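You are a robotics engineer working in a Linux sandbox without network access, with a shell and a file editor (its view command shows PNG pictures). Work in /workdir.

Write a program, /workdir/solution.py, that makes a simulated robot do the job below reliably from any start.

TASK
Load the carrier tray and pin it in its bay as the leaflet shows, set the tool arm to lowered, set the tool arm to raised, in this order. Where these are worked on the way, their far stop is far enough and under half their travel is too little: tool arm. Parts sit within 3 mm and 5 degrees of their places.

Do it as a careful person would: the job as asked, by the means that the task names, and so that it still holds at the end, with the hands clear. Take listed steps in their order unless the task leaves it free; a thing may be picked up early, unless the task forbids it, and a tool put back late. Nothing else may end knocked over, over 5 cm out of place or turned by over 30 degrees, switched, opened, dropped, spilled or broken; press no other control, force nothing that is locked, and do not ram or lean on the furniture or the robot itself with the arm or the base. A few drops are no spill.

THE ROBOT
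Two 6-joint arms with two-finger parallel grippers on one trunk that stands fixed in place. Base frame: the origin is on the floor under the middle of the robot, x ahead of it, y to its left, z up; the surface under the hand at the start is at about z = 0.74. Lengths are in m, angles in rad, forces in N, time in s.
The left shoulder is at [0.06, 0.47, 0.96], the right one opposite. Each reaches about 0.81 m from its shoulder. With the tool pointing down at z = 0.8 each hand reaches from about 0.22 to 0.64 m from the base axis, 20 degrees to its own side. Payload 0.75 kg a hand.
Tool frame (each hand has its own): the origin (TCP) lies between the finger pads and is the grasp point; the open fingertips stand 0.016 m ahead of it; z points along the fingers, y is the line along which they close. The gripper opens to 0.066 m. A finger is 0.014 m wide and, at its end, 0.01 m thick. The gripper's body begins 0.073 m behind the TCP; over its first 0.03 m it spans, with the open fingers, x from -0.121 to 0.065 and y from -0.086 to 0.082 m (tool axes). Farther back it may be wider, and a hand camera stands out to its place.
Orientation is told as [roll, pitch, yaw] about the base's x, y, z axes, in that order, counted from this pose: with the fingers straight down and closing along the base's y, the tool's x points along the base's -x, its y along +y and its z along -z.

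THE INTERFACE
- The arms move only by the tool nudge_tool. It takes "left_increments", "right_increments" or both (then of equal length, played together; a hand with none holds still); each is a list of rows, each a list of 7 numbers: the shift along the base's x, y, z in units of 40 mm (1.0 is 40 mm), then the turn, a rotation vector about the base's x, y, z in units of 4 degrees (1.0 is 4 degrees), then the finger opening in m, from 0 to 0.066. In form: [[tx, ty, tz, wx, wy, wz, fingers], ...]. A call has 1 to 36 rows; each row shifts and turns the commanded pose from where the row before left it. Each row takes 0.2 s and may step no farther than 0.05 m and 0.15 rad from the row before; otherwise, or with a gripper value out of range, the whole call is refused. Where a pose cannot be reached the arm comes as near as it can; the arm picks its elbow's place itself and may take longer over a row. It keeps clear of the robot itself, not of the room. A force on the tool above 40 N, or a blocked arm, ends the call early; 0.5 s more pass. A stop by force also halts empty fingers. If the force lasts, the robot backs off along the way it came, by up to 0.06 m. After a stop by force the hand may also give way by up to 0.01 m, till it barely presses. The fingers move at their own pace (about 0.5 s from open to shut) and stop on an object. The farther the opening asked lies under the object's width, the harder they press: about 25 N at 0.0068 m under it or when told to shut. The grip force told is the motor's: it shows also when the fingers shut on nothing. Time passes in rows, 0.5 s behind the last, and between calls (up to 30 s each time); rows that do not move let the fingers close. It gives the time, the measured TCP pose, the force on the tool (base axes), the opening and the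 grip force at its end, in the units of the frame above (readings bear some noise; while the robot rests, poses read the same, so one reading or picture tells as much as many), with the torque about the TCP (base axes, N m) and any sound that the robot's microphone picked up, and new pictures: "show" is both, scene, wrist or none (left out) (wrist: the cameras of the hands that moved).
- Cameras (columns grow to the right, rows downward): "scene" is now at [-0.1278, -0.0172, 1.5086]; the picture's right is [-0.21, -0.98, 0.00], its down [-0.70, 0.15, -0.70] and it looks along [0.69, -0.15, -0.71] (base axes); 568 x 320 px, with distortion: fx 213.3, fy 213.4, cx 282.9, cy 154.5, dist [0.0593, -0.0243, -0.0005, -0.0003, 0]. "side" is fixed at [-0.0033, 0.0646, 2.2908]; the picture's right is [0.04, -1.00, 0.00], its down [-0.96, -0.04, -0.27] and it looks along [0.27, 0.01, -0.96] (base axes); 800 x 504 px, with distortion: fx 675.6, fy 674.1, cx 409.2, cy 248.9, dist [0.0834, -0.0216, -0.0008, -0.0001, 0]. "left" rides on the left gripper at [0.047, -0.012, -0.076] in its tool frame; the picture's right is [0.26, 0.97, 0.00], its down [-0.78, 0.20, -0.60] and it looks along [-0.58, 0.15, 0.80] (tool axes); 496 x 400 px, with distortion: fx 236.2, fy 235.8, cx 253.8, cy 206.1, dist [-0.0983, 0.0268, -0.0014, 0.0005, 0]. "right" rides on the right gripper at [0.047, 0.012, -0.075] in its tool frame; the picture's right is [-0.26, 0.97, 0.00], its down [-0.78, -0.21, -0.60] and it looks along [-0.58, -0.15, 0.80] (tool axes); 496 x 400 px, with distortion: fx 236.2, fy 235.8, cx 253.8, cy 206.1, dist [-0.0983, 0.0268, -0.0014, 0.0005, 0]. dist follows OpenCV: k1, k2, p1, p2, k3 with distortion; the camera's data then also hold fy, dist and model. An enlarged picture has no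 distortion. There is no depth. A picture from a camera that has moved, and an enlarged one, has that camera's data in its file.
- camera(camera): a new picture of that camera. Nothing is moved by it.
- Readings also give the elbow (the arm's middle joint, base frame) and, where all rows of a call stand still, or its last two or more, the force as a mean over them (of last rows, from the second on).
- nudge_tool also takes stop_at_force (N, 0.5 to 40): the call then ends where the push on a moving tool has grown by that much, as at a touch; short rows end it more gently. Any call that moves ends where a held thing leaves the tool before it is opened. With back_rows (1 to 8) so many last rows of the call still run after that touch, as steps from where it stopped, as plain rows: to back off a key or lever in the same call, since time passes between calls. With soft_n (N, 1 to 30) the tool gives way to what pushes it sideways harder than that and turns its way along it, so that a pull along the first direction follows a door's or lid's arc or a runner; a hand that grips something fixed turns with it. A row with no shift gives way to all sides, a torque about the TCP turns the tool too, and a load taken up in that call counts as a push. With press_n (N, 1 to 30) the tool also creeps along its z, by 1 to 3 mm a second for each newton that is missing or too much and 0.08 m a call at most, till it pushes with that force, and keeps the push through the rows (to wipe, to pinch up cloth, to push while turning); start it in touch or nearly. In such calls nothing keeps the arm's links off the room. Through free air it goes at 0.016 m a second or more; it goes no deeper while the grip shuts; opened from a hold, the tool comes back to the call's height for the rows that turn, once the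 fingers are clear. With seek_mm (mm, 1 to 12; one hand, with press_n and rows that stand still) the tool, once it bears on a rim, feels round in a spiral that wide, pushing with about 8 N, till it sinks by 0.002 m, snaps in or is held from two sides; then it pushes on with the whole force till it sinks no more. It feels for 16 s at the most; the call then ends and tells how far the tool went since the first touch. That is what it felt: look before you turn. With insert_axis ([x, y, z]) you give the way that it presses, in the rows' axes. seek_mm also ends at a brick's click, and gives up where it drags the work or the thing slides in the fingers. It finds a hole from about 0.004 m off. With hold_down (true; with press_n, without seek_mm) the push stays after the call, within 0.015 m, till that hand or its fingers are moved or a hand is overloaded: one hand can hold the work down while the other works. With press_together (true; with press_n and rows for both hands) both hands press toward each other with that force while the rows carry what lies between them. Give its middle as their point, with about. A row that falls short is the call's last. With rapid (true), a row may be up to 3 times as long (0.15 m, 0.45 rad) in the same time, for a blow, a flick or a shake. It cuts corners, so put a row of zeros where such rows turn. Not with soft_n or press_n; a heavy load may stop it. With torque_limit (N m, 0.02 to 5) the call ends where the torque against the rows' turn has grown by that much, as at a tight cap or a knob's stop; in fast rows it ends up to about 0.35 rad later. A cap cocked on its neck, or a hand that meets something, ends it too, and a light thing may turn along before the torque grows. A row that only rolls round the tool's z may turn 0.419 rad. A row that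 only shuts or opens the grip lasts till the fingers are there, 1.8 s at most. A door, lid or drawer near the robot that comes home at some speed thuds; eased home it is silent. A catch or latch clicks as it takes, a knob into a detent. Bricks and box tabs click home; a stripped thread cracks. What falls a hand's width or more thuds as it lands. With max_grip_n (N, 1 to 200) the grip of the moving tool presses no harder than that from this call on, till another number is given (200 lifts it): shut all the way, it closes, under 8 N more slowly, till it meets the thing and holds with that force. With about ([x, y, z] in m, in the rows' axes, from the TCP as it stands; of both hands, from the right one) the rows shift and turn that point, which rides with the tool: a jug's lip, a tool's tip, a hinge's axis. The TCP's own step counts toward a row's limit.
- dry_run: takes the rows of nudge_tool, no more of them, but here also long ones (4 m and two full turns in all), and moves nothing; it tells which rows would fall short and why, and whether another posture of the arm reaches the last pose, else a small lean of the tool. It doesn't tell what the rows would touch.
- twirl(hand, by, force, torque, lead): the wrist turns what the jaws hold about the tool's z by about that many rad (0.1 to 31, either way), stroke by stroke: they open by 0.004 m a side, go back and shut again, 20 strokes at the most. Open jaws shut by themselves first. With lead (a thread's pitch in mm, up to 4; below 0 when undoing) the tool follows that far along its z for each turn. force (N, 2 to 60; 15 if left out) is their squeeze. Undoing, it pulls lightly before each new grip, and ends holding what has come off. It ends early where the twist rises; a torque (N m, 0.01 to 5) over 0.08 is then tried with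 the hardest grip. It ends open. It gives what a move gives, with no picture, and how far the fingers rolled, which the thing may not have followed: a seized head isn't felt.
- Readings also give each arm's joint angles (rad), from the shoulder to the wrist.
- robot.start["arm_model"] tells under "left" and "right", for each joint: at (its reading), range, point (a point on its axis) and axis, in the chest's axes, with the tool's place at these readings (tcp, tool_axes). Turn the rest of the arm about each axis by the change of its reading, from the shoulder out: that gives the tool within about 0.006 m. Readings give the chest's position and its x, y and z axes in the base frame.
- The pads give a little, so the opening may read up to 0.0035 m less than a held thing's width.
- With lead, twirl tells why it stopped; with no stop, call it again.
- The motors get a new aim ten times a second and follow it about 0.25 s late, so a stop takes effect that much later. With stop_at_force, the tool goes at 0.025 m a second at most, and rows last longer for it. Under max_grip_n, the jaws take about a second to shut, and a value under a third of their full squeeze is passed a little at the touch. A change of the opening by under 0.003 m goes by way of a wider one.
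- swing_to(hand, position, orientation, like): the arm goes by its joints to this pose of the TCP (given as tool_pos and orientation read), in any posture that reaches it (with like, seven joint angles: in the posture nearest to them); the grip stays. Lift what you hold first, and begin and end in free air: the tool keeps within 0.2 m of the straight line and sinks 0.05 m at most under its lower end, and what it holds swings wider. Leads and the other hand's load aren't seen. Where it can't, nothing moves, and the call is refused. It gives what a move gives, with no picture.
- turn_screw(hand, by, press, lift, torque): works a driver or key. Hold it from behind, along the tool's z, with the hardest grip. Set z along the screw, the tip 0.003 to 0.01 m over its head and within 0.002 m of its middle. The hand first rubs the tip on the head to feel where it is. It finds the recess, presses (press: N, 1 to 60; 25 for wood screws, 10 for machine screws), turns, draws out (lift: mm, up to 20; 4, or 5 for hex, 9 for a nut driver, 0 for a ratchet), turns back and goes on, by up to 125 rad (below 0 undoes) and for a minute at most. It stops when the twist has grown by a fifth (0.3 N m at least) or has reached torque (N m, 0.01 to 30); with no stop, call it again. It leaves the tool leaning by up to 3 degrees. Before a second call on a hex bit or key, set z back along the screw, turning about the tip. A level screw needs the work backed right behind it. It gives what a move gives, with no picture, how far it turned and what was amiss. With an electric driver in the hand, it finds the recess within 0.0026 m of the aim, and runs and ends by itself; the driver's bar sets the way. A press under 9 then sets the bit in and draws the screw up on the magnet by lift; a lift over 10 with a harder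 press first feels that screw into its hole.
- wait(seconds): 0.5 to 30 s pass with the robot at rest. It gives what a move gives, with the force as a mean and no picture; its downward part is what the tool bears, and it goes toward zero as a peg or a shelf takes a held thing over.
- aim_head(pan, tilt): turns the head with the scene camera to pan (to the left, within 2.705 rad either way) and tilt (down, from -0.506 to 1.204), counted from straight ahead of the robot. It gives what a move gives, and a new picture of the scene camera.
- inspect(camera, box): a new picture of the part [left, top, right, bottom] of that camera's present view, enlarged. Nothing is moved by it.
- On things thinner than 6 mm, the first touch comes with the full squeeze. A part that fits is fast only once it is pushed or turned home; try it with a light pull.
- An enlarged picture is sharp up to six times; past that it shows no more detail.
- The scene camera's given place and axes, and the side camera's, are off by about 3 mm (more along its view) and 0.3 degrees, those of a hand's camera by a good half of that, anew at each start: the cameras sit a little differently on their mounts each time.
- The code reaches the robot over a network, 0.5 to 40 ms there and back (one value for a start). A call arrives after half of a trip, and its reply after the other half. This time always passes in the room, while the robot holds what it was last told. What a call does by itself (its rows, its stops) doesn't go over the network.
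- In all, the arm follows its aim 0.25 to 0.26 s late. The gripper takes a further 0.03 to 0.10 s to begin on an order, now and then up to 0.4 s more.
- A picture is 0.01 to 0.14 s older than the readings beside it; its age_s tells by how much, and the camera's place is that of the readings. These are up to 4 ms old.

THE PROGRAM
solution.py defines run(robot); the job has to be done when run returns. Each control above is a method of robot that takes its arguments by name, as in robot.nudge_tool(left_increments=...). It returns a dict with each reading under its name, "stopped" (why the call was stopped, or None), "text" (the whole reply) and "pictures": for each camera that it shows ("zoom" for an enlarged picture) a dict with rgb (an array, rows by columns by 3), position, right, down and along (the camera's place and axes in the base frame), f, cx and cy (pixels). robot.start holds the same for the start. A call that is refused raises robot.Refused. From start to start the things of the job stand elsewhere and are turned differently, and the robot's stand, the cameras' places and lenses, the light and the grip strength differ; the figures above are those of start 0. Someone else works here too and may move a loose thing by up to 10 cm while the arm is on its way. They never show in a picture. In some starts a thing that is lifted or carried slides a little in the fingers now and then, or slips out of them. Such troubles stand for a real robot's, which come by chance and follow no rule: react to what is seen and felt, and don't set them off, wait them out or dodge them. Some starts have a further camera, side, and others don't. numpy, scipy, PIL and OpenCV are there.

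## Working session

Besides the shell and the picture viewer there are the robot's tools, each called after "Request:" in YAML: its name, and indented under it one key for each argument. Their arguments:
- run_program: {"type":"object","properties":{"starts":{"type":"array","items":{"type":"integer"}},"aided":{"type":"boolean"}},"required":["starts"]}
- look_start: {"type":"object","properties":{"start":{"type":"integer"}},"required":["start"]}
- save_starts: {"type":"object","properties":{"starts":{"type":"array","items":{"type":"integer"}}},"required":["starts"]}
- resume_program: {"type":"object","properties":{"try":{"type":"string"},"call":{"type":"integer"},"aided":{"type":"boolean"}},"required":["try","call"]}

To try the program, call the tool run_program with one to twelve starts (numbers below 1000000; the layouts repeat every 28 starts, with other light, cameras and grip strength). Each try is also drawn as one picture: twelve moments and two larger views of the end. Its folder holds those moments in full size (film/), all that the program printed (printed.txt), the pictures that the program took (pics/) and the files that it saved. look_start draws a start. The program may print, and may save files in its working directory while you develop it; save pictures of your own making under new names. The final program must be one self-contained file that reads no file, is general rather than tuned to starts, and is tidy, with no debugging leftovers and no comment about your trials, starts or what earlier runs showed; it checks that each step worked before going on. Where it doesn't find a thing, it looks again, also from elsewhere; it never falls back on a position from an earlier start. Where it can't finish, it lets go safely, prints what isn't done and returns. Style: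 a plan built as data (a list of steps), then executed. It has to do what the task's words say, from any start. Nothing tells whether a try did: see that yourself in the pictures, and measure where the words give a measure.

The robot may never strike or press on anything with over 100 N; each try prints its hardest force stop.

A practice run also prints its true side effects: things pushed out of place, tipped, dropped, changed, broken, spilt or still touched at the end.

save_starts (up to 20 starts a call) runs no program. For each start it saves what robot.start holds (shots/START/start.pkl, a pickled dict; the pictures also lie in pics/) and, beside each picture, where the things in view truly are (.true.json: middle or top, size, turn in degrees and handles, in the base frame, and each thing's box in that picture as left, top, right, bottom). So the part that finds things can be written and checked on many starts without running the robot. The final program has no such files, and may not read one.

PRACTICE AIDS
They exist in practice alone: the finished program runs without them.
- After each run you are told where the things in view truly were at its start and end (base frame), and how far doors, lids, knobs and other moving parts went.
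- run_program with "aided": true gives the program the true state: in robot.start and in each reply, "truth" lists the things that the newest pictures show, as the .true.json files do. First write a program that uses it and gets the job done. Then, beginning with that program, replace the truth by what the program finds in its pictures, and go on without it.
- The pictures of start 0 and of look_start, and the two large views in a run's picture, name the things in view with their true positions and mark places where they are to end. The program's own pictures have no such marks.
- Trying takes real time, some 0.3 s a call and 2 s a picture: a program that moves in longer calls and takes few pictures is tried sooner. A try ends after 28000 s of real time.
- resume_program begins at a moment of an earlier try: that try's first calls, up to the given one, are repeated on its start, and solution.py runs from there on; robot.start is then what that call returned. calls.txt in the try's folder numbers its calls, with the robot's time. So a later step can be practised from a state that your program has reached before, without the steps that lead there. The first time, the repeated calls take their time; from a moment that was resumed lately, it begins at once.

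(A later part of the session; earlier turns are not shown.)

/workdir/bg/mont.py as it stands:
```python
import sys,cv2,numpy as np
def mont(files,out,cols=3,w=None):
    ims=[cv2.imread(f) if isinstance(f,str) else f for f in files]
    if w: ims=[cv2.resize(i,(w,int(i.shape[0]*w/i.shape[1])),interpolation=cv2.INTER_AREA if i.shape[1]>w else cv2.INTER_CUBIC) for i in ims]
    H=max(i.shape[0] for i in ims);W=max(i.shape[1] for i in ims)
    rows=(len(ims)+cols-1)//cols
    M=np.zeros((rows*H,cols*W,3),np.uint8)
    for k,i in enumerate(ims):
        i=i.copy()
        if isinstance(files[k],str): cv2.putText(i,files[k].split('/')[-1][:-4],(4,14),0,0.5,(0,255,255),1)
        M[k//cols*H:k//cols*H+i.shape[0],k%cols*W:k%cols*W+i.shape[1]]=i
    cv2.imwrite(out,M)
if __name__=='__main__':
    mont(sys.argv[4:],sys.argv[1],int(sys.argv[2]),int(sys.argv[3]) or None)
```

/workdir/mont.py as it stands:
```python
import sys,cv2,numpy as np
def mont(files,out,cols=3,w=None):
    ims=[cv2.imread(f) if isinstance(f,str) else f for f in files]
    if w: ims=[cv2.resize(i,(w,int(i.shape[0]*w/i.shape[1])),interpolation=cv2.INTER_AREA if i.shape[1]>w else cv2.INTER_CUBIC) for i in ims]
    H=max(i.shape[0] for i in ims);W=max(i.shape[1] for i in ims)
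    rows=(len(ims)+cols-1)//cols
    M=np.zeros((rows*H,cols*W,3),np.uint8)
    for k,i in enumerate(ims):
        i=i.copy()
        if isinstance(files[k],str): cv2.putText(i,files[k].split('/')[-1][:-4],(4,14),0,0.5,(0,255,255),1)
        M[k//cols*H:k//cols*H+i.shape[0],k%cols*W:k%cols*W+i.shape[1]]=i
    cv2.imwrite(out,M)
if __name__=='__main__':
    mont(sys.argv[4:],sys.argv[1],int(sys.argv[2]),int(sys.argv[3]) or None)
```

```bash
cd /workdir && sed -n 1,380p src/g_job.py
```

```text
# ---------------------------------------------------------------- the job

LIFT, LEAST_LIFT = 0.02, 0.008      # how far a thing is raised when taken
HOVER = 0.045                       # from how high it is put in its place
TRAY_HEIGHTS = (0.04, 0.062)        # of the tray's foot over the bench while it is carried
TRAY_SWAY = 0.012                   # how far it may sag or swing meanwhile
ENTRY = shift(y=-0.135, z=PLATE)    # the tray on the plate before the guides, in the bay's frame
HOME = shift(z=PLATE)
CORRIDOR = blocks((-135, 135, -330, 60, 0, 60))
STROKE = 0.08                       # of the tool arm
DEPTH_DOUBT = 0.01                  # how far off the scene camera may be about its height
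IN_HAND = (0.001, 0.0007, 0.002, 0.012, 0.015, 0.012)       # slack of a held thing, in the grip's axes
ASKEW_IN_HAND, SWIVELLED = (0.003, 0.001, 0.003, 0.03, 0.1, 0.03), (0.003, 0.003, 0.003, 0.05, 0.1, 0.1)
UPRIGHT, TOPPLED = (0.004, 0.004, 0.0025, 0.012, 0.012, 0.08), (0.004, 0.004, 0.0025, 0.06, 0.06, 0.08)
ON_BENCH = (0.005, 0.005, 0.002, 0.008, 0.008, 0.04)
ON_RAIL = (0.001, 0.001, 0.01, 0.003, 0.003, 0.003)
MOST_ACTS = 90


@dataclass
class Hop:
    """One way to move a thing: to its place, or to a resting place on the way there."""
    cost: float
    thing: Thing
    arm: Arm
    grasp: Grasp
    goal: np.ndarray
    final: bool


class Job:
    def __init__(self, robot):
        self.room = Room(robot)
        self.arms = self.room.arms
        self.achieved = set()       # steps that leave no trace in the room's state
        self.stops = {}             # the tool arm's depth as it was seen at its stops
        self.blame = Counter()      # for each arm and grasp, a charge for having failed

    # -- moving an arm

    def router(self, arm, opening, load=None, hold=None):
        extra, riders = [], self.room.riders() if load is self.room.tray else []
        for thing in [load] + riders if load else []:
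            extra.append(carried(thing.kind.balls, hold @ inverse(load.frame) @ thing.frame))
            extra[-1][:, 3] += TRAY_SWAY * (thing is self.room.tray)
        return Router(arm, self.room.boxes(load, *riders), opening, np.vstack(extra) if extra else ())

    def travel(self, arm, joints, opening=None):
        """Takes an arm through the air to a posture, once the other one is out of the way."""
        self.withdraw(arm)
        self.route(arm, joints, opening)

    def route(self, arm, joints, opening=None):
        router = self.router(arm, max(arm.gap, opening or 0), arm.load, arm.hold)
        path = router.by_joints(arm.joints, joints)
        if path is None:
            raise Trouble(f"there is no clear way for the {arm.name} arm")
        arm.opening = opening or arm.opening
        arm.follow(router.paced(path, 0.035 if arm.load else 0.05))

    def visit(self, arm, options, merits):
        """Takes an arm, with its fingers wide, to the best of these postures to which there is a way."""
        self.withdraw(arm)
        router = self.router(arm, WIDE)
        for joints in options[np.argsort(-merits)[:12]]:
            if router.by_joints(arm.joints, joints) is not None:
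                self.route(arm, joints, WIDE)
                return True
        return False

    def withdraw(self, but=None):
        for arm in self.arms:
            if arm is not but and np.abs(arm.joints - arm.parked).max() > 0.15:
                self.route(arm, arm.parked)

    # -- getting to know the room

    def clear_view(self):
        for arm in self.arms:
            arm.swing(arm.parked)
        self.achieved.add("clear view")

    def gaze(self, look):
        """Looks with the head turned ahead, and to either side if that doesn't do."""
        self.withdraw()
        for pan in (0.0, 0.3, -0.3):
            self.room.head.aim(pan)
            try:
                return look()
            except Trouble:
                if pan < 0:
                    raise

    def calibrate(self, arm):
        """Looks at landmarks from several postures, to learn how far the arm's readings are off."""
        room = self.room
        room.sightings = [each for each in room.sightings if each.eye is not arm]
        view = self.gaze(room.find_tray)
        near = min((room.tray, room.rack), key=lambda thing: np.linalg.norm(thing.middle - SHOULDER * (1, arm.side, 1)))
        if near is room.tray:
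            near = replace(near)        # the tray may be moved later; its sightings stay with this place
            room.note(room.head, room.head.told, near, view.fit(TRAY.shape, near.frame, FREE, NARROW))
        visited, count = [arm.parked], 0
        for thing in (near, near, near, room.bay, near, near, room.bay, near, near, near):
            options = room.viewpoints(arm, thing.middle, (0.24, 0.3))
            novelty = np.linalg.norm((options[:, None] - np.array(visited)) * (1.5, 1, 1, 1, 1, 0.5), axis=2).min(1)
            if count == 7 or not self.visit(arm, options, (count > 0) * novelty - strain(options)):
                continue
            visited.append(arm.joints)
            view = arm.look().among(room.screens(thing, room.tray if thing.kind is TRAY else thing))
            match = self.seek(view, thing, 0.07 if count < 2 else 0.03, FREE)
            if match.score > 0.55 and match.seen > 0.4:
                room.note(arm, arm.joints, thing, match)
                room.adjust()
                count += 1
                arm.margin = 0.04 / 2 ** count
        misfits = [np.linalg.norm(each.misfit(arm.errors, each.thing.frame)) for each in room.sightings if each.eye is arm]
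        if count < 5 or sorted(misfits)[-2] > 6:
            raise Trouble(f"the {arm.name} hand's pictures don't agree with each other")
        arm.margin = 0.0
        self.achieved.add(arm.name)

    @staticmethod
    def seek(view, thing, radius, slack):
        """Finds a large thing in a hand's picture, up to so far from where it is expected."""
        spots = thing.frame[:3, 3] + grid((-radius, radius), (-radius, radius), 0.003)
        attitudes = spin(EZ, heading(thing.frame) + np.arange(-9, 10, 3) * DEG)
        frames = [thing.frame] + view.search(thing.kind.sketch, attitudes, spots, 2.5, 4, 0.01)
        matches = [view.fit(thing.kind.shape, frame, slack, BROAD) for frame in frames]
        return max(matches, key=lambda match: match.score * match.seen ** 0.3)

    def overlook(self, point, radius, sought=None):
        """Looks at the parts round a point from above, with the nearer hand that can."""
        for arm in sorted(self.arms, key=lambda arm: -arm.side * point[1]):
            options = self.room.viewpoints(arm, point, (0.22, 0.27))
            steepness = -arm.camera(options, arm.errors)[:, 2, 2] if len(options) else 0
            if not arm.load and self.visit(arm, options, steepness - strain(options)):
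                view = arm.look(point + (radius + 0.03) * corners((-1, -1, -1), (1, 1, 1)))
                return self.room.revise(view, point, radius, sought)

    def survey(self):
        self.gaze(self.room.survey)
        self.tool_arm_depth()
        self.achieved.add("survey")

    def all_found(self):
        room = self.room
        return room.pinned() or not (room.lacking(room.parts) or any(part.doubtful for part in room.parts))

    def search(self):
        """Looks closer at doubtful parts, and with the hands' cameras all over the bench for missing ones."""
        room = self.room
        for part in [part for part in room.parts if part.doubtful]:
            self.overlook(part.middle, 0.06, part)
            if not room.sighted(part):
                room.voids.append(part.middle)
            room.parts = [other for other in room.parts if other is not part]
        aside = circle(0.06, count=3)[room.surveys % 3]       # another each time, since the fingers hide a part of each view
        for spot in itertools.product((0, 0.2, -0.2, 0.4, -0.4), (0.0, -0.19)):
            if room.lacking(room.parts):
                self.overlook(carry(room.bay.frame, (*np.add(spot, aside), 0.02)), 0.15)
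        if room.lacking(room.parts):
            raise Trouble(f"a {room.lacking(room.parts)[0].name} isn't in sight")

    # -- how the job stands

    def tray_in_bay(self):
        return inverse(self.room.bay.frame) @ self.room.tray.frame

    def tray_before_bay(self):
        return self.room.before_bay(self.room.tray.frame)

    def tray_home(self):
        room = self.room
        return room.pinned() or room.tray.off(levelled(room.bay.frame, room.tray.frame[2, 3])) < 0.005

    def tool_arm_up(self):
        return self.room.tool_arm.off(self.room.bay.frame) < MM

    def in_the_way(self):
        corridor = placed(self.room.bay.frame, CORRIDOR)
        return [part for part in self.room.loose() if clearance(corridor, part.corners[None], 0)[0] < 0.001]

    # -- planning how to move a thing

    def hops(self, costs, thing, grasps, goals, final):
        return [Hop(costs[a, k, g] + self.blame[self.arms[a], grasps[g]], thing, self.arms[a], grasps[g], goals[k], final)
                for a, k, g in np.argwhere(np.isfinite(costs))]

    def direct_hops(self, thing, goals):
        grasps, boxes = [grasp for grasp in thing.kind.grasps if grasp.fine], self.room.obstacles(thing)
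        costs = efforts(self.arms, [thing.frame], grasps, LEAST_LIFT, boxes) + efforts(self.arms, goals, grasps, HOVER, boxes)
        return self.hops(costs, thing, grasps, goals, True)

    def relay_hops(self, thing, goals, avoid=()):
        """Ways to a resting place from which the thing is easier to bring to one of the goals."""
        def onward(costs, places):
            fine = costs + [0 if grasp.fine else np.inf for grasp in grasps]
            far = np.linalg.norm(places[:, :3, 3] - goals[0][:3, 3], axis=1)
            raising = costs + [0 if lean(grasp.frame) > 120 * DEG else np.inf for grasp in grasps]
            detour = 20 * far + np.minimum(10 + fine, 12 + raising).min((0, 2))
            return np.minimum((fine + give).min((0, 2)), detour)

        grasps, places, boxes = thing.kind.grasps, self.room.free_places(thing, avoid), self.room.obstacles(thing)
        take = efforts(self.arms, [thing.frame], grasps, LEAST_LIFT, boxes)
        if not len(places) or not np.isfinite(take).any():
            return []
        easiest = np.argsort(take[:, 0], 1)[:, :14]
        useful = [k for k, grasp in enumerate(grasps) if k in easiest or grasp.fine or abs(lean(grasp.frame) / DEG - 130) < 6]
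        grasps, take = [grasps[k] for k in useful], take[..., useful]
        give = efforts(self.arms, goals, grasps, HOVER, boxes).min(1, keepdims=True)
        rough = efforts(self.arms, places, grasps, LIFT)
        places = places[np.argsort((take + rough).min((0, 2)) + onward(rough, places))[:60]]
        rest = efforts(self.arms, places, grasps, LIFT, boxes)
        moved = np.linalg.norm(places[:, :3, 3] - thing.frame[:3, 3], axis=1)
        return self.hops(take + rest + (3 + onward(rest, places) + moved)[:, None], thing, grasps, places, False)

    @staticmethod
    def tray_way(router, start, goal, hold):
        """The lowest level way for the tray, or None."""
        ways = (router.level(start, levelled(goal, BENCH + height), hold) for height in TRAY_HEIGHTS)
        return next((way for way in ways if way is not None), None)

    def lifted(self, arm, tool, thing):
        """The tool's pose once it has raised a thing, by as much as there is room for."""
        heights = np.linspace(LEAST_LIFT, LIFT, 4)
        tools = pose(np.outer(heights, EZ)) @ tool
        gaps = np.nan_to_num(Router(arm, self.room.obstacles(thing), 0.0).gaps(arm.solve(tools)), nan=-1)
        return tools[np.argmax(np.minimum(gaps, 0.008) + 0.01 * heights)]

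    def open_hop(self, hops):
        """The cheapest of the hops for which there is a way to the thing and on with it, or None."""
        failed = []
        for hop in sorted(hops, key=lambda hop: hop.cost):
            arm, grasp, thing, hold = hop.arm, hop.grasp, hop.thing, inverse(hop.grasp.frame)
            if len(failed) > 10 or failed.count((arm, grasp, thing)) > 1:
                continue
            loaded = self.router(arm, grasp.width, thing, hold)
            if thing is self.room.tray:
                way = self.tray_way(loaded, thing.frame, hop.goal, hold)
            else:
                start = self.lifted(arm, thing.frame @ grasp.frame, thing)
                end = shift(z=HOVER if hop.final else LIFT) @ hop.goal @ grasp.frame
                way = loaded.by_joints(arm.solve(start), arm.solve(end))
            before = arm.solve(thing.frame @ grasp.back())
            if way is not None and self.router(arm, grasp.opening).by_joints(arm.joints, before) is not None:
                return hop
            failed.append((arm, grasp, thing))
        return None

    def choose(self, errands, avoid=()):
        """The best hop for any of these things, each with its goals."""
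        direct = [hop for thing, goals in errands for hop in self.direct_hops(thing, goals)]
        hop = self.open_hop([hop for hop in direct if hop.cost < 4.5])
        for thing, goals in errands:
            hop = hop or self.open_hop([hop for hop in direct if hop.thing is thing] + self.relay_hops(thing, goals, avoid))
        if not hop:
            raise Trouble(f"there is no way to get at the {errands[0][0].kind.name}")
        return hop

    # -- measuring with a hand's camera

    def measure(self, view, arm, thing, slack, prior=None):
        view, prior = view.among(self.room.screens(thing)), thing.frame if prior is None else prior
        rough = view.fit(thing.kind.shape, thing.frame, slack, BROAD, prior, arm.grip_axes).frame
        match = view.settle(thing.kind.shape, [thing.frame, rough], slack, arm.grip_axes, prior)
        if match.score < 0.42:
            raise Trouble(f"the {thing.kind.name} isn't where it was")
        return match.frame

    def measure_part(self, arm, part):
        view = arm.look(part.bounds(1.3))
        if part.snug:
            part.frame = self.measure(view, arm, part, NEAR)
        else:
            part.frame = self.measure(view, arm, part, UPRIGHT if part.upright else TOPPLED, self.room.rested(part))

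    def measure_tray(self, view, arm):
        room, tray = self.room, self.room.tray
        held = [solid.at(arm.tool @ arm.hold) for solid in arm.load.kind.shape.solids] if arm.load else []
        view, (prior, slack) = view.among(held + room.screens(tray)), room.tray_rest(tray.frame)
        fit = partial(view.fit, TRAY.shape, slack=slack + ON_BENCH, reaches=BROAD)
        least, rivalry = (0.4, 0.12) if self.tray_before_bay() else (0.55, 0.03)     # in the bay little of it is seen
        match = fit(tray.frame, prior=prior)
        if match.score < 0.66:
            rivals = [fit(pose(aside) @ prior) for aside in grid((-0.006, 0.007), (-0.006, 0.007), 0.006)]
            match = max(rivals + [match], key=lambda other: other.score + rivalry * (other is match))
        if match.score < least:
            raise Trouble("the tray isn't where it was")
        room.move_tray(match.frame)

    def measure_hold(self, view, arm):
        """Finds how the load sits in the fingers, in which it may have sunk, tipped or turned. What can't be seen
        is taken to have stayed. Gives False if the load is in sight and still can't be made out."""
        kind, frame, axes = arm.load.kind, arm.tool @ arm.hold, arm.grip_axes
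        if not arm.gripping:
            raise Trouble(f"the {kind.name} is no longer held as it was")
        view, tips = view.among(self.room.screens(arm.load)), pose(carry(arm.tool, (0, 0, 0.01)))
        fit = partial(view.fit, kind.shape, slack=IN_HAND, axes=axes)
        rivals = [(fit(shift(z=-sunk) @ frame, reaches=(4, 3, 2, 2)), 14 * sunk) for sunk in (0, 0.003, 0.006)]
        rivals += [(fit(pose(aside * axes[:, 0]) @ frame, reaches=(3, 2, 2), prior=frame), 0.02) for aside in (-MM, MM)]
        match = max(rivals, key=lambda rival: rival[0].score - rival[1])[0]
        if match.score < 0.55:
            slips = [shift(z=-sunk) @ spin(axes[:, 1], angle * DEG)
                     for sunk in (0, 0.005, 0.01) for angle in both_ways(0, 4, 8, 13, 19)]
            slips += [spin(frame[:3, 2], angle * DEG) for angle in range(-90, 91, 6) if arm.grasp.swivels]
            slack = SWIVELLED if arm.grasp.swivels else ASKEW_IN_HAND
            other = view.settle(kind.shape, tips @ slips @ inverse(tips) @ frame, slack, axes)
            match = other if other.score > max(0.6, match.score + 0.15) else match
        if match.score > 0.5 and match.seen > 0.25:
            arm.hold = inverse(arm.tool) @ match.frame
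        return match.score > 0.3 or match.seen < 0.5

    # -- taking and leaving

    @staticmethod
    def close_in(arm, start, goal):
        arm.go(start, goal, pace=0.005)
        arm.approach(goal, 0.005 * unit((goal - start)[:3, 3]), [(0, 0, 0.01)], 0.0014)

    def clasp(self, arm, grasp, thing):
        arm.grip(0.0, 0.0)
        arm.grasp = grasp
        if not arm.gripping:
            self.let_go(arm)
            raise Trouble(f"the fingers didn't close on the {thing.kind.name}")
        arm.load, arm.hold = thing, inverse(arm.tool) @ thing.frame

    def take(self, hop):
        """Grips a thing after two looks at it. Gives False if it was found so far off that a new plan is needed."""
        room, arm, grasp, thing = self.room, hop.arm, hop.grasp, hop.thing
        self.travel(arm, arm.solve(thing.frame @ grasp.back()), grasp.opening)
        view, expected = arm.look(), thing.frame
        if thing is room.tray:
            self.measure_tray(view, arm)
        else:
            room.revise(view, thing.mark, 0.03, thing)
            thing = room.sighted(thing)
            if not thing:
                room.voids.append(hop.thing.middle)
                raise Trouble(f"the {hop.thing.kind.name} isn't where it was")
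        if thing.kind is PIN:       # it looks the same from all sides, so its heading is kept
            thing.frame = thing.frame @ spin(EZ, heading(inverse(thing.frame) @ expected))
        if thing.off(expected) > 0.02 or np.isinf(efforts([arm], [thing.frame], [grasp], 0.0, room.obstacles(thing))).any():
            return False
        arm.go(thing.frame @ grasp.back(), thing.frame @ grasp.back(0.5))
        if thing is room.tray:
            self.measure_tray(arm.look(), arm)
        else:
            self.measure_part(arm, thing)
        self.close_in(arm, thing.frame @ grasp.back(0.5), thing.frame @ grasp.frame)
        self.clasp(arm, grasp, thing)
        room.parts, thing.snug = [part for part in room.parts if part is not thing], False
        return True

    def let_go(self, arm, frame=None):
        """Opens the fingers and backs off. The load is left at this pose, or else where it hangs."""
        thing, grasp = arm.load, arm.grasp
        if thing and frame is None:
            frame = arm.tool @ arm.hold
        arm.relax()
        arm.load = None
        if thing is self.room.tray:
            self.room.move_tray(frame)
        elif thing and thing is not self.room.tool_arm:
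            thing.frame = frame
            self.room.parts.append(thing)
        arm.release(grasp.opening)
        arm.go(arm.tool @ inverse(grasp.frame) @ grasp.back(), pace=0.007)

    def has_room(self, arm, goal):
        """Whether the hand, with its load as it sits now, keeps clear of things while it leaves the load at this pose."""
        tools = goal @ inverse(arm.grasp.frame @ arm.hold) @ np.array([arm.grasp.back(0), arm.grasp.back()])
        return Router(arm, self.room.obstacles(arm.load), arm.gap).gaps(arm.solve(tools)).min() > -0.003

    def need_room(self, arm, goal):
        if not self.has_room(arm, goal):
            raise Trouble(f"the {arm.load.kind.name} sits too askew in the fingers")
```

```bash
cd /workdir && tail -40 runs/031_start214/dev.txt | cut -c1-220; cat dv.py
```

```text
[258 917s]     approach miss [ 0.8  0.4 -0.6] joints [-2.1 -0.   1.4 -0.4 -4.7 -0.1]
[259 918s]     hold 0.83 0.82 moved [0.0 -0.1 0.1|0.1 -0.0 0.2] vs grasp [-0.8 -0.7 -0.1|-0.3 0.6 0.8]
[259 918s]     tray 0.67 0.35 moved [0.0 0.1 0.1|-0.1 -0.0 -0.0] load in tray [-61.6 21.4 28.5|0.3 0.1 0.2]
[260 920s]     approach miss [ 0.5  0.6 -0.5] joints [-1.3  2.4 -1.5 -0.9  1.4  0.6]
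[261 921s]     approach miss [ 0.2 -1.3  1.3] joints [ 2.2 -2.  -1.8 -1.2  0.4  0.6]
[262 922s]     approach miss [-0.9 -1.4  0.3] joints [ 1.8  0.6 -3.8  5.7  3.2 -2.4]
[263 923s]     go miss [ 0.4 -0.   5. ] [ 0.  -0.3  0.3] F [-1.2  1.  10.3]
[264 924s]     go miss [ 1.7 -3.1  2.7] [-0.4 -0.1 -0.1] F [ 0.5 -0.5 -5.6]
[265 925s]     go miss [ 0.3 -0.  -0. ] [ 0.2 -0.   0.1] F [ 1.3 -3.2  2.8]
[266 926s]     hold 0.84 0.82 moved [0.0 0.1 -0.2|0.2 -0.0 0.1] vs grasp [-0.7 -0.6 -0.2|-0.1 0.6 0.9]
[266 926s]     tray 0.63 0.38 moved [-0.3 -0.1 -0.6|0.4 -0.3 0.0] load in tray [-60.6 22.2 32.6|-0.4 0.3 0.2]
[267 927s]     approach miss [-1.1  1.2  0.2] joints [ 1.  -2.1  4.6 -1.5  2.5  2.7]
[268 928s]     approach miss [ 0.4 -0.7 -0. ] joints [-0.2  0.2 -1.4  1.2 -2.3  0.7]
[269 929s]     approach miss [-0.   0.1 -0.5] joints [-0.7  0.7  0.3  1.4 -1.4 -4.3]
[270 930s]     hold 0.83 0.82 moved [0.1 0.0 0.2|0.0 -0.0 -0.0] vs grasp [-0.7 -0.6 -0.0|-0.0 0.6 0.9]
[270 931s]     tray 0.69 0.34 moved [0.4 0.1 0.4|-0.3 0.4 -0.1] load in tray [-61.3 21.9 27.9|0.4 -0.5 -0.1]
[271 932s]     go miss [-0.3  0.2 -1. ] [ 0.3  0.3 -0.1] F [0.1 0.  3. ]
[272 933s]     go miss [-0.1  0.7  0.4] [-0.1 -0.2  0.1] F [-0.5  0.4  4.3]
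[274 935s]   grip 0.022 gap 22.1
[275 936s]     go miss [-0.3 -2.8  1.7] [-0.7 -0.5 -0.1] F [-1.   2.2 -5.8]
[276 940s]     tray 0.68 0.47 moved [0.1 -1.2 -0.9|-0.3 0.0 -0.1]
[276 944s]     measure red coil 0.75 0.84 moved [0.3 0.1 0.1|0.3 -0.3 0.3]
[276 944s] STEP load coil 6 6
[276 955s]   hop black coil right relay 3.6 from [299.3 -208.8 762.2|0.3 -1.4 89.9] to [295.1 -80.3 750.0|0.0 0.0 30.0] lean 15 w 0.0065 gc 0.17
[279 979s]   parts [('pin', 0.78, 'c', [243, 39, 764], 1), ('bla', 0.86, 'cs', [342, 235, 782], 1), ('blu', 0.8, 'cs', [285, 257, 781], 1), ('blu', 0.83, 'cs', [415, 255, 782], 1), ('red', 0.8, 'cs', [358, 277, 782], 1),
[279 979s] STEP load coil 6 6
[279 980s] TROUBLE there is no way to get at the black coil
[279 980s] STEP survey the bench 6
[282 991s]   tray [357.1 252.6 740.0|0.0 0.0 159.6] in bay [-252.7 -147.2 0.0|-0.0 -0.0 -110.5]
[284 995s]   parts [('pin', 0.78, 'c', [243, 39, 764], 1), ('bla', 0.86, 'cs', [342, 235, 782], 0), ('blu', 0.8, 'cs', [285, 256, 782], 0), ('blu', 0.83, 'cs', [414, 255, 782], 0), ('red', 0.8, 'cs', [357, 276, 782], 0),
[285 998s]   depth 4.8
[285 998s] STEP load coil 6 5
[285 998s] TROUBLE there is no way to get at the black coil
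[285 998s] STEP survey the bench 6
[287 1007s]   tray [357.1 252.6 740.0|0.0 0.0 159.6] in bay [-252.7 -147.2 0.0|-0.0 -0.0 -110.5]
[289 1010s]   parts [('pin', 0.78, 'c', [243, 39, 764], 1), ('bla', 0.86, 'cs', [342, 235, 782], 0), ('blu', 0.8, 'cs', [285, 256, 782], 0), ('blu', 0.83, 'cs', [414, 255, 782], 0), ('red', 0.8, 'cs', [357, 276, 782], 0)
[290 1014s]   depth 4.8
[290 1014s] STEP load coil 6 4
[290 1014s] TROUBLE there is no way to get at the black coil
[290 1014s] END
from lib import *
import pickle
from mont import mont
np.set_printoptions(precision=2,suppress=True,linewidth=200)
def load(d): return pickle.load(open(f'runs/{d}/log.pkl','rb'))
def draw(view,items,s=2,crop=None,gamma=.8,text=''):
    im=(255*(view.rgb[...,::-1]/255.)**gamma).astype(np.uint8)
    im=cv2.resize(im,None,fx=s,fy=s,interpolation=cv2.INTER_CUBIC); allp=[]
    for it in items:
        shape,frame=it[:2]; col=it[2] if len(it)>2 else (0,255,0)
        _,px,n,k=view.outline(shape,frame); px=px*s+(s-1)/2; allp.append(px)
        for p in px: cv2.circle(im,tuple(np.int32(p*16)),14,col,-1,cv2.LINE_AA,4)
    if crop is not None and len(np.vstack(allp)):
        p=np.vstack(allp); a=np.maximum(p.min(0)-crop,0).astype(int); b=(p.max(0)+crop).astype(int); im=im[a[1]:b[1],a[0]:b[0]].copy()
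    cv2.putText(im,text,(3,12),0,.45,(0,255,255),1)
    return im
def tpose(t,base=None):
    R=turn(EZ*t.get('yaw',0)*DEG); c=np.array(t['centre'])
    if t['name']=='carrier tray': return pose(c+R@[0,.057,-.018],R)
    if t['name']=='sample coil': return pose(np.r_[c[:2],t['foot_top_z'][0]],R)
    if t['name']=='index pin': return pose(np.r_[c[:2],t['foot_top_z'][0]],R)
    if t['name']=='tool arm': return pose([c[0],c[1]+.021,.74],turn(-EZ*np.pi/2))
def rough(v,shape,T,rad=60,blur=2,yaws=(0,),step=2):
    best=(-9,None); g=np.mgrid[-rad:rad+1:step,-rad:rad+1:step].reshape(2,-1).T
    for y in yaws:
      for sc in (.9,1,1.1):
        F=T@spin(EZ,y*DEG); m=carry(F,shape.middle); F=pose((m-v.frame[:3,3])*(sc-1))@F
        _,px,n,k=v.outline(shape,F,False); a=v.agreement(px,n,k,g,blur); i=a.argmax()
        if a[i]>best[0]: best=(a[i],v.swung(F,shape.middle,v.project(carry(F,shape.middle))+g[i]))
    return best
LOOSE=[.03]*3+[.2]*3
def allpk(f):
    out=[]
    with open(f,'rb') as h:
        try:
            for _ in range(5000): out.append(pickle.load(h))
        except Exception: pass
    return out
KINDS={k.name:k for k in [*COILS.values(),PIN,TRAY,HEAD,BAY,RACK,LEAFLET]}
class Try:
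    def __init__(s,d):
        import glob,os
        d=glob.glob(f'runs/*{d}')[0]; s.log=allpk(d+'/log.pk'); s.views={v['i']:v for v in allpk(d+'/views.pk')} if os.path.exists(d+'/views.pk') else {}
        s.start=dict(s.log[0][2]); s.start['pictures']={k:s.dec(p) for k,p in s.start['pictures'].items()}
    def dec(s,p): return {**p,'rgb':cv2.imdecode(np.frombuffer(p['rgb'],np.uint8),1)}
    def pic(s,i): return s.dec(list(s.log[i][2]['pictures'].values())[0])
    def view(s,i):
        w=s.views[i]; return View(s.pic(i),w['frame'],[Solid(*x) for x in w['solids']])
    def room(s,i):
        w=s.views[i]; R=Room(s); R.surveys=1; R.head.errors=w['head']
        for n,f,sc,ch in w['things']:
            t=Thing(KINDS[n],f,sc,ch); a={'bay':'bay','rack':'rack','leaflet':'leaflet','tool arm':'tool_arm','tray':'tray'}.get(n)
            setattr(R,a,t) if a else R.parts.append(t)
        for a,d in zip(R.arms,w['arms']):
            a.joints,a.errors,a.gap,a.hold,a.margin=d['joints'],d['errors'],d['gap'],d['hold'],0; a.load=d['load'] and Thing(KINDS[d['load']],a.tool@a.hold)
        R.order=[(COILS[c],seat(k)) for k,c in enumerate((RED,DARK,BLUE,BLUE,RED,DARK))]
        return R
    def truth(s,i): return s.log[i][2].get('truth')
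    def show(s,i,sc=1):
        R=s.room(i); v=s.view(i); it=[(t.kind.shape,t.frame) for t in R.things(())]+[(a.load.kind.shape,a.load.frame,(255,0,255)) for a in R.arms if a.load]
        return draw(v,it,sc,text=str(i))
```

```bash
cd /workdir && sed -n 380,700p src/g_job.py
```

```text
            raise Trouble(f"the {arm.load.kind.name} sits too askew in the fingers")

    def put_aside(self, arm):
        """Stands the load on the free place that suits the hand best."""
        arm.load.frame, grasp = arm.tool @ arm.hold, replace(arm.grasp, frame=inverse(arm.hold))
        places = self.room.free_places(arm.load, ())
        costs = efforts([arm], places, [grasp], LIFT, self.room.boxes())[0, :, 0]
        if not np.isfinite(costs).any():
            raise Trouble(f"there is no place for the {arm.load.kind.name}")
        self.put_at(arm, places[costs.argmin()])

    def put_at(self, arm, place):
        self.travel(arm, arm.solve(shift(z=LIFT) @ place @ inverse(arm.hold)))
        self.set_down(arm, place)

    def set_down(self, arm, goal):
        """Stands the load on a surface that it hangs over."""
        self.measure_hold(arm.look(), arm)
        self.need_room(arm, goal)
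        self.close_in(arm, *(shift(z=height) @ goal @ inverse(arm.hold) for height in (0.013, 0.006)))
        arm.go(shift(z=goal[2, 3] - 0.001 - (arm.tool @ arm.hold)[2, 3]) @ arm.tool, pace=0.002, learn=False)
        self.let_go(arm, pose((*(arm.tool @ arm.hold)[:2, 3], goal[2, 3]), goal[:3, :3]))

    def insert(self, arm, local, rim):
        """Fits the load into the tray at this pose in the tray's frame; rim is the opening's height in that frame."""
        def tool_for(height):
            return tray.frame @ shift(z=height - local[2, 3]) @ local @ inverse(arm.hold)

        def look(points=None):
            view = arm.look(points)
            if not self.measure_hold(view, arm):
                raise Trouble(f"the {part.kind.name} can't be made out in the fingers")
            self.measure_tray(view, arm)
            self.need_room(arm, tray.frame @ local)

        def height():
            return (inverse(tray.frame) @ arm.tool @ arm.hold)[2, 3]

        def lower(goal):
            arm.go(shift(z=goal - height()) @ arm.tool, pace=0.002, learn=False)

        room, part, tray = self.room, arm.load, self.room.tray
        surroundings = carry(local, corners((-0.04, -0.025, 0.01), (0.04, 0.025, 0.065)))
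        self.travel(arm, arm.solve(tool_for(local[2, 3] + HOVER)))
        look()
        for _ in range(3):
            arm.go(tool_for(rim + 0.013), tool_for(rim + 0.008), pace=0.006)
            for gap in (0.005, 0.0045):
                look(carry(tray.frame, surroundings))
                arm.approach(tool_for(rim + gap), -0.005 * EZ, carry(arm.hold, part.kind.marks[1:]), 0.0009)
            lower(rim - 0.006)
            if height() > rim - 0.003 and arm.force[2] < 8:     # held up by nothing but the joints' friction
                lower(rim - 0.011)
            if height() < rim - 0.003:
                break
            lower(rim + 0.01)
        else:
            raise Trouble(f"the {part.kind.name} doesn't go in")
        entered, rest = arm.tool, shift(z=local[2, 3] - 0.001 - height())
        for aside in ((0, 0), *circle(0.002, count=4), *circle(0.0035, count=6 * (part.kind is PIN))):
            arm.go(shift(*aside) @ entered, shift(*aside) @ rest @ entered, pace=0.002, learn=False)
            if height() < local[2, 3] + 0.004:
                break
        self.let_go(arm, tray.frame @ local)
        view = arm.look(carry(tray.frame, surroundings))
        self.measure_tray(view, arm)
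        part.frame = self.measure(view, arm, part, SOCKETED)
        if not room.snap(part, local).snug:
            part.score = 0.0        # it is left to the next survey to tell where it is
            raise Trouble(f"the {part.kind.name} doesn't sit right")

    def carry_tray(self, arm, goal):
        arm.go(levelled(arm.load.frame, BENCH + TRAY_HEIGHTS[0]) @ inverse(arm.hold), pace=0.004, learn=False)
        self.measure_hold(arm.look(), arm)
        router = self.router(arm, arm.gap, arm.load, arm.hold)
        path = self.tray_way(router, arm.tool @ arm.hold, goal, arm.hold)
        if path is None:
            raise Trouble("there is no clear way for the tray")
        arm.go(arm.frames(path[0])[1], pace=0.004, learn=False)
        arm.follow(router.paced(path, 0.014))
        self.set_down(arm, goal)

    def move(self, hop, rim=None):
        """Carries out a hop. Until it has worked, grasps like its own are charged for it."""
        room, arm = self.room, hop.arm
        local, blame = inverse(room.tray.frame) @ hop.goal, self.blame.copy()
        self.blame.update((arm, grasp) for grasp in hop.thing.kind.grasps if apart(grasp.frame, hop.grasp.frame)[1] < 10 * DEG)
        if not self.take(hop):
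            return
        self.achieved -= {"check", "lowered", "raised", "finish"}
        if arm.load is room.tray:
            self.carry_tray(arm, hop.goal)
        else:
            arm.go(self.lifted(arm, arm.tool, arm.load), pace=0.005)
            self.measure_hold(arm.look(), arm)
            if not self.has_room(arm, hop.goal):
                return self.put_aside(arm)
            if hop.final:
                self.insert(arm, local, rim)
            else:
                self.put_at(arm, hop.goal)
        self.blame = blame

    # -- the steps

    def load_coil(self):
        room, errands, posts = self.room, [], [(x, 0, 0.022) for x in (-0.02, 0, 0.02)]
        for coil in room.loose():
            others = [box for part in room.parts if part is not coil for box in part.boxes]
            goals = [room.tray.frame @ local for kind, local in room.order if kind is coil.kind]
            goals = [goal for goal in goals if clearance(others, carry(goal, posts), 0) > 0.008]
            if goals:
                errands.append((coil, goals))
        if not errands:
            raise Trouble("no coil is left for the empty pockets")
        self.move(self.choose(errands), TRAY_TOP)

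    @staticmethod
    def pin_goals(tray_frame):
        return list(tray_frame @ PINNED @ spin(EZ, np.arange(0, 360, 15) * DEG))

    def clear_corridor(self):
        """Moves a part from before the bay, if it can be done to the side from which the tray doesn't come."""
        bay, part = self.room.bay.frame, self.in_the_way()[0]
        avoid = placed(bay, blocks((-170, 170, -400, 100, 0, 60), (-600, 0, -400, 100, 0, 60)))
        for count in (2, 1):
            hop = self.open_hop(self.relay_hops(part, self.pin_goals(bay @ HOME), avoid[:count]))
            if hop:
                return self.move(hop)
        raise Trouble(f"there is no way to get the {part.kind.name} out of the tray's way")

    def bring_tray(self):
        self.move(self.choose([(self.room.tray, [self.room.bay.frame @ ENTRY])]))

    def slide_tray(self):
        room, tray, home = self.room, self.room.tray, self.room.bay.frame @ HOME
        grasps = list(sliding_grasps())
        costs = efforts(self.arms, [tray.frame, home], grasps, 0.0, room.obstacles(tray)).sum(1, keepdims=True)
        hop = min(self.hops(costs, tray, grasps, [home], True), key=lambda hop: hop.cost, default=None)
        if not hop:
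            raise Trouble("neither hand can slide the tray")
        if not self.take(hop):
            return
        arm, height = hop.arm, hop.arm.tool[2, 3]
        for depth in (max(self.tray_in_bay()[1, 3], -0.135), -0.07, -0.012, 0.006):
            view = arm.look()
            self.measure_hold(view, arm)
            room.move_tray(arm.tool @ arm.hold)
            match = view.among(room.screens(room.bay)).fit(BAY.shape, room.bay.frame, (0.001,) * 3 + (0.005,) * 3, BROAD[2:])
            goal = (match.frame if match.score > 0.5 else room.bay.frame) @ HOME @ shift(y=depth) @ inverse(arm.hold)
            if depth > self.tray_in_bay()[1, 3] - 0.002:
                arm.go(pose((*goal[:2, 3], height), goal[:3, :3]), pace=0.005, learn=False)
        self.let_go(arm)
        self.achieved -= {"survey", "lowered", "raised", "finish"}

    def pin_tray(self):
        pin = next(part for part in self.room.parts if part.kind is PIN)
        self.move(self.choose([(pin, self.pin_goals(self.room.tray.frame))]), TONGUE)

    def tool_arm_depth(self):
        """How far the tool arm is down, by the scene camera."""
        room, tool_arm = self.room, self.room.tool_arm
        raised, lowered = room.bay.frame, room.bay.frame @ shift(z=-STROKE)
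        view = room.head.look(np.vstack([Thing(HEAD, frame).corners for frame in (raised, lowered)]))
        view = view.among(room.screens(tool_arm))
        matches = [view.fit(HEAD.shape, between(raised, lowered, share), ON_RAIL, BROAD[1:]) for share in np.linspace(0, 1, 9)]
        match = max(matches, key=lambda match: match.score)
        if match.score < 0.45:
            raise Trouble("the tool arm isn't in sight")
        depth = raised[2, 3] - match.frame[2, 3]
        tool_arm.frame = raised @ shift(z=-depth * (depth > DEPTH_DOUBT))
        return depth

    def take_handle(self):
        room, tool_arm = self.room, self.room.tool_arm
        self.tool_arm_depth()
        stations = [room.bay.frame @ shift(z=z) for z in (0.008, -STROKE / 2, -STROKE - 0.008)]
        costs = efforts(self.arms, stations, HEAD.grasps, 0.0, room.boxes(tool_arm)).sum(1, keepdims=True)
        for hop in sorted(self.hops(costs, tool_arm, HEAD.grasps, [tool_arm.frame], True), key=lambda hop: hop.cost):
            arm, grasp = hop.arm, hop.grasp
            if clearance(tool_arm.boxes[1:], *arm.balls(arm.solve(tool_arm.frame @ grasp.frame), grasp.opening)) > 0.005:
                break
        else:
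            raise Trouble("neither hand can work the tool arm")
        self.blame[arm, grasp] += 2
        self.travel(arm, arm.solve(tool_arm.frame @ grasp.back()), grasp.opening)
        match = arm.look().among(room.screens(tool_arm)).fit(HEAD.shape, tool_arm.frame, (0.004,) * 3 + (0.01,) * 3, BROAD)
        frame = match.frame if match.score > 0.5 else tool_arm.frame
        tool_arm.frame = levelled(room.bay.frame, (carry(frame, HEAD.shape.middle) - HEAD.shape.middle)[2])
        self.close_in(arm, frame @ grasp.back(), frame @ grasp.frame)
        self.clasp(arm, grasp, tool_arm)
        return arm

    def set_tool_arm(self, name, depth):
        room = self.room
        arm = next((arm for arm in self.arms if arm.load is room.tool_arm), None) or self.take_handle()
        sense = 1 if depth else -1

        def push(beyond, pace):
            before = arm.tool[2, 3]
            arm.go(room.bay.frame @ shift(z=-depth - sense * beyond) @ inverse(arm.hold), pace=pace, learn=False)
            return sense * (before - arm.tool[2, 3])

        push(-0.004, 0.006)
        push(0.006, 0.0015)
        stalled = any(push(beyond, 0.0015) < 0.001 for beyond in np.arange(0.011, 0.035, 0.005))
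        self.stops[name] = self.tool_arm_depth()
        if not stalled or sense * (depth - self.stops[name]) > DEPTH_DOUBT:
            raise Trouble(f"the tool arm doesn't come to its stop; it is {self.stops[name] / MM:.0f} mm down")
        self.achieved.add(name)

    def leave_handle(self):
        for arm in self.arms:
            if arm.load is self.room.tool_arm:
                self.let_go(arm)
        self.survey()

    def make_headroom(self):
        self.set_tool_arm("raised", 0.0)
        self.leave_handle()

    def finish(self):
        self.leave_handle()
        if self.tool_arm_depth() > self.stops["raised"] + 0.003:
            self.achieved.discard("raised")
        if len(self.room.seated()) < len(POCKETS):
            raise Trouble("not all coils are seen in their pockets")
        self.achieved.add("finish")

    def check_load(self):
        self.survey()
        self.achieved.add("check")

    def free_hands(self):
        for arm in self.arms:
            if arm.load:
                self.put_aside(arm)

    def recover(self):
        """Gets the hands out of whatever they were at, so that the room can be looked at afresh."""
        room = self.room
        self.achieved -= {"survey", "finish"}
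        for arm in [arm for arm in self.arms if arm.load]:
            arm.read(arm.robot.wait(seconds=0.5))
            frame = arm.tool @ arm.hold
            if arm.load is room.tray and arm.gap > SHUT:
                arm.go(shift(z=room.under_tray(frame).max() - frame[2, 3]) @ arm.tool, pace=0.003, learn=False)
            if arm.gap <= SHUT:
                arm.load = None
            if arm.load in (room.tray, room.tool_arm):
                self.let_go(arm)
            elif frame[2, 3] < BENCH + 0.04:
                arm.go(shift(z=LIFT) @ arm.tool, pace=0.005, learn=False)

    def give_up(self):
        if self.room.tray:
            self.recover()
            self.free_hands()
            self.withdraw()


@dataclass
class Step:
    name: str
    act: Callable
    done: Callable
    patience: int = 6       # how often it may fail


def plan(job):
    room = job.room

    def achieved(name):
        return lambda: name in job.achieved

    def loaded(count):
        return lambda: len(room.seated()) >= count or job.tray_home()

    return [
        Step("move the arms out of the camera's way", job.clear_view, achieved("clear view")),
        Step("find the bay", partial(job.gaze, room.find_fixtures), lambda: room.bay and room.rack, 2),
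        Step("read the leaflet", partial(job.gaze, room.read_leaflet), lambda: room.order, 2),
        *(Step(f"calibrate the {arm.name} arm", partial(job.calibrate, arm), achieved(arm.name), 4) for arm in job.arms),
        Step("survey the bench", job.survey, achieved("survey")),
        Step("free the hands", job.free_hands, lambda: all(arm.load in (None, room.tool_arm) for arm in job.arms)),
        Step("find all parts", job.search, job.all_found, 3),
        *(Step(f"load coil {count}", job.load_coil, loaded(count)) for count in range(1, len(POCKETS) + 1)),
        Step("clear the tray's way", job.clear_corridor, lambda: job.tray_home() or not job.in_the_way()),
        Step("bring the tray to the bay", job.bring_tray, job.tray_before_bay),
        Step("check the load", job.check_load, lambda: "check" in job.achieved or job.tray_home()),
        Step("make room under the tool arm", job.make_headroom, lambda: job.tray_home() or job.tool_arm_up(), 3),
        Step("slide the tray home", job.slide_tray, job.tray_home),
        Step("pin the tray", job.pin_tray, room.pinned),
        Step("lower the tool arm", partial(job.set_tool_arm, "lowered", STROKE), achieved("lowered"), 4),
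        Step("raise the tool arm", partial(job.set_tool_arm, "raised", 0.0), achieved("raised"), 4),
        Step("withdraw and check", job.finish, achieved("finish"), 2),
    ]


def run(robot):
    def attempt(name, act):
        try:
            act()
        except (Trouble, robot.Refused) as trouble:
            print(f"{name}: {trouble}")
            return False
        return True

    job = Job(robot)
    steps = plan(job)
    for _ in range(MOST_ACTS):
        step = next((step for step in steps if not step.done()), None)
        if step is None:
            return
        if not step.patience:
            break
        if not attempt(step.name, step.act):
            step.patience -= 1
            attempt("get clear", job.recover)
    attempt("let go", job.give_up)
    print("Not done:", ", ".join(later.name for later in steps[steps.index(step):]))
```

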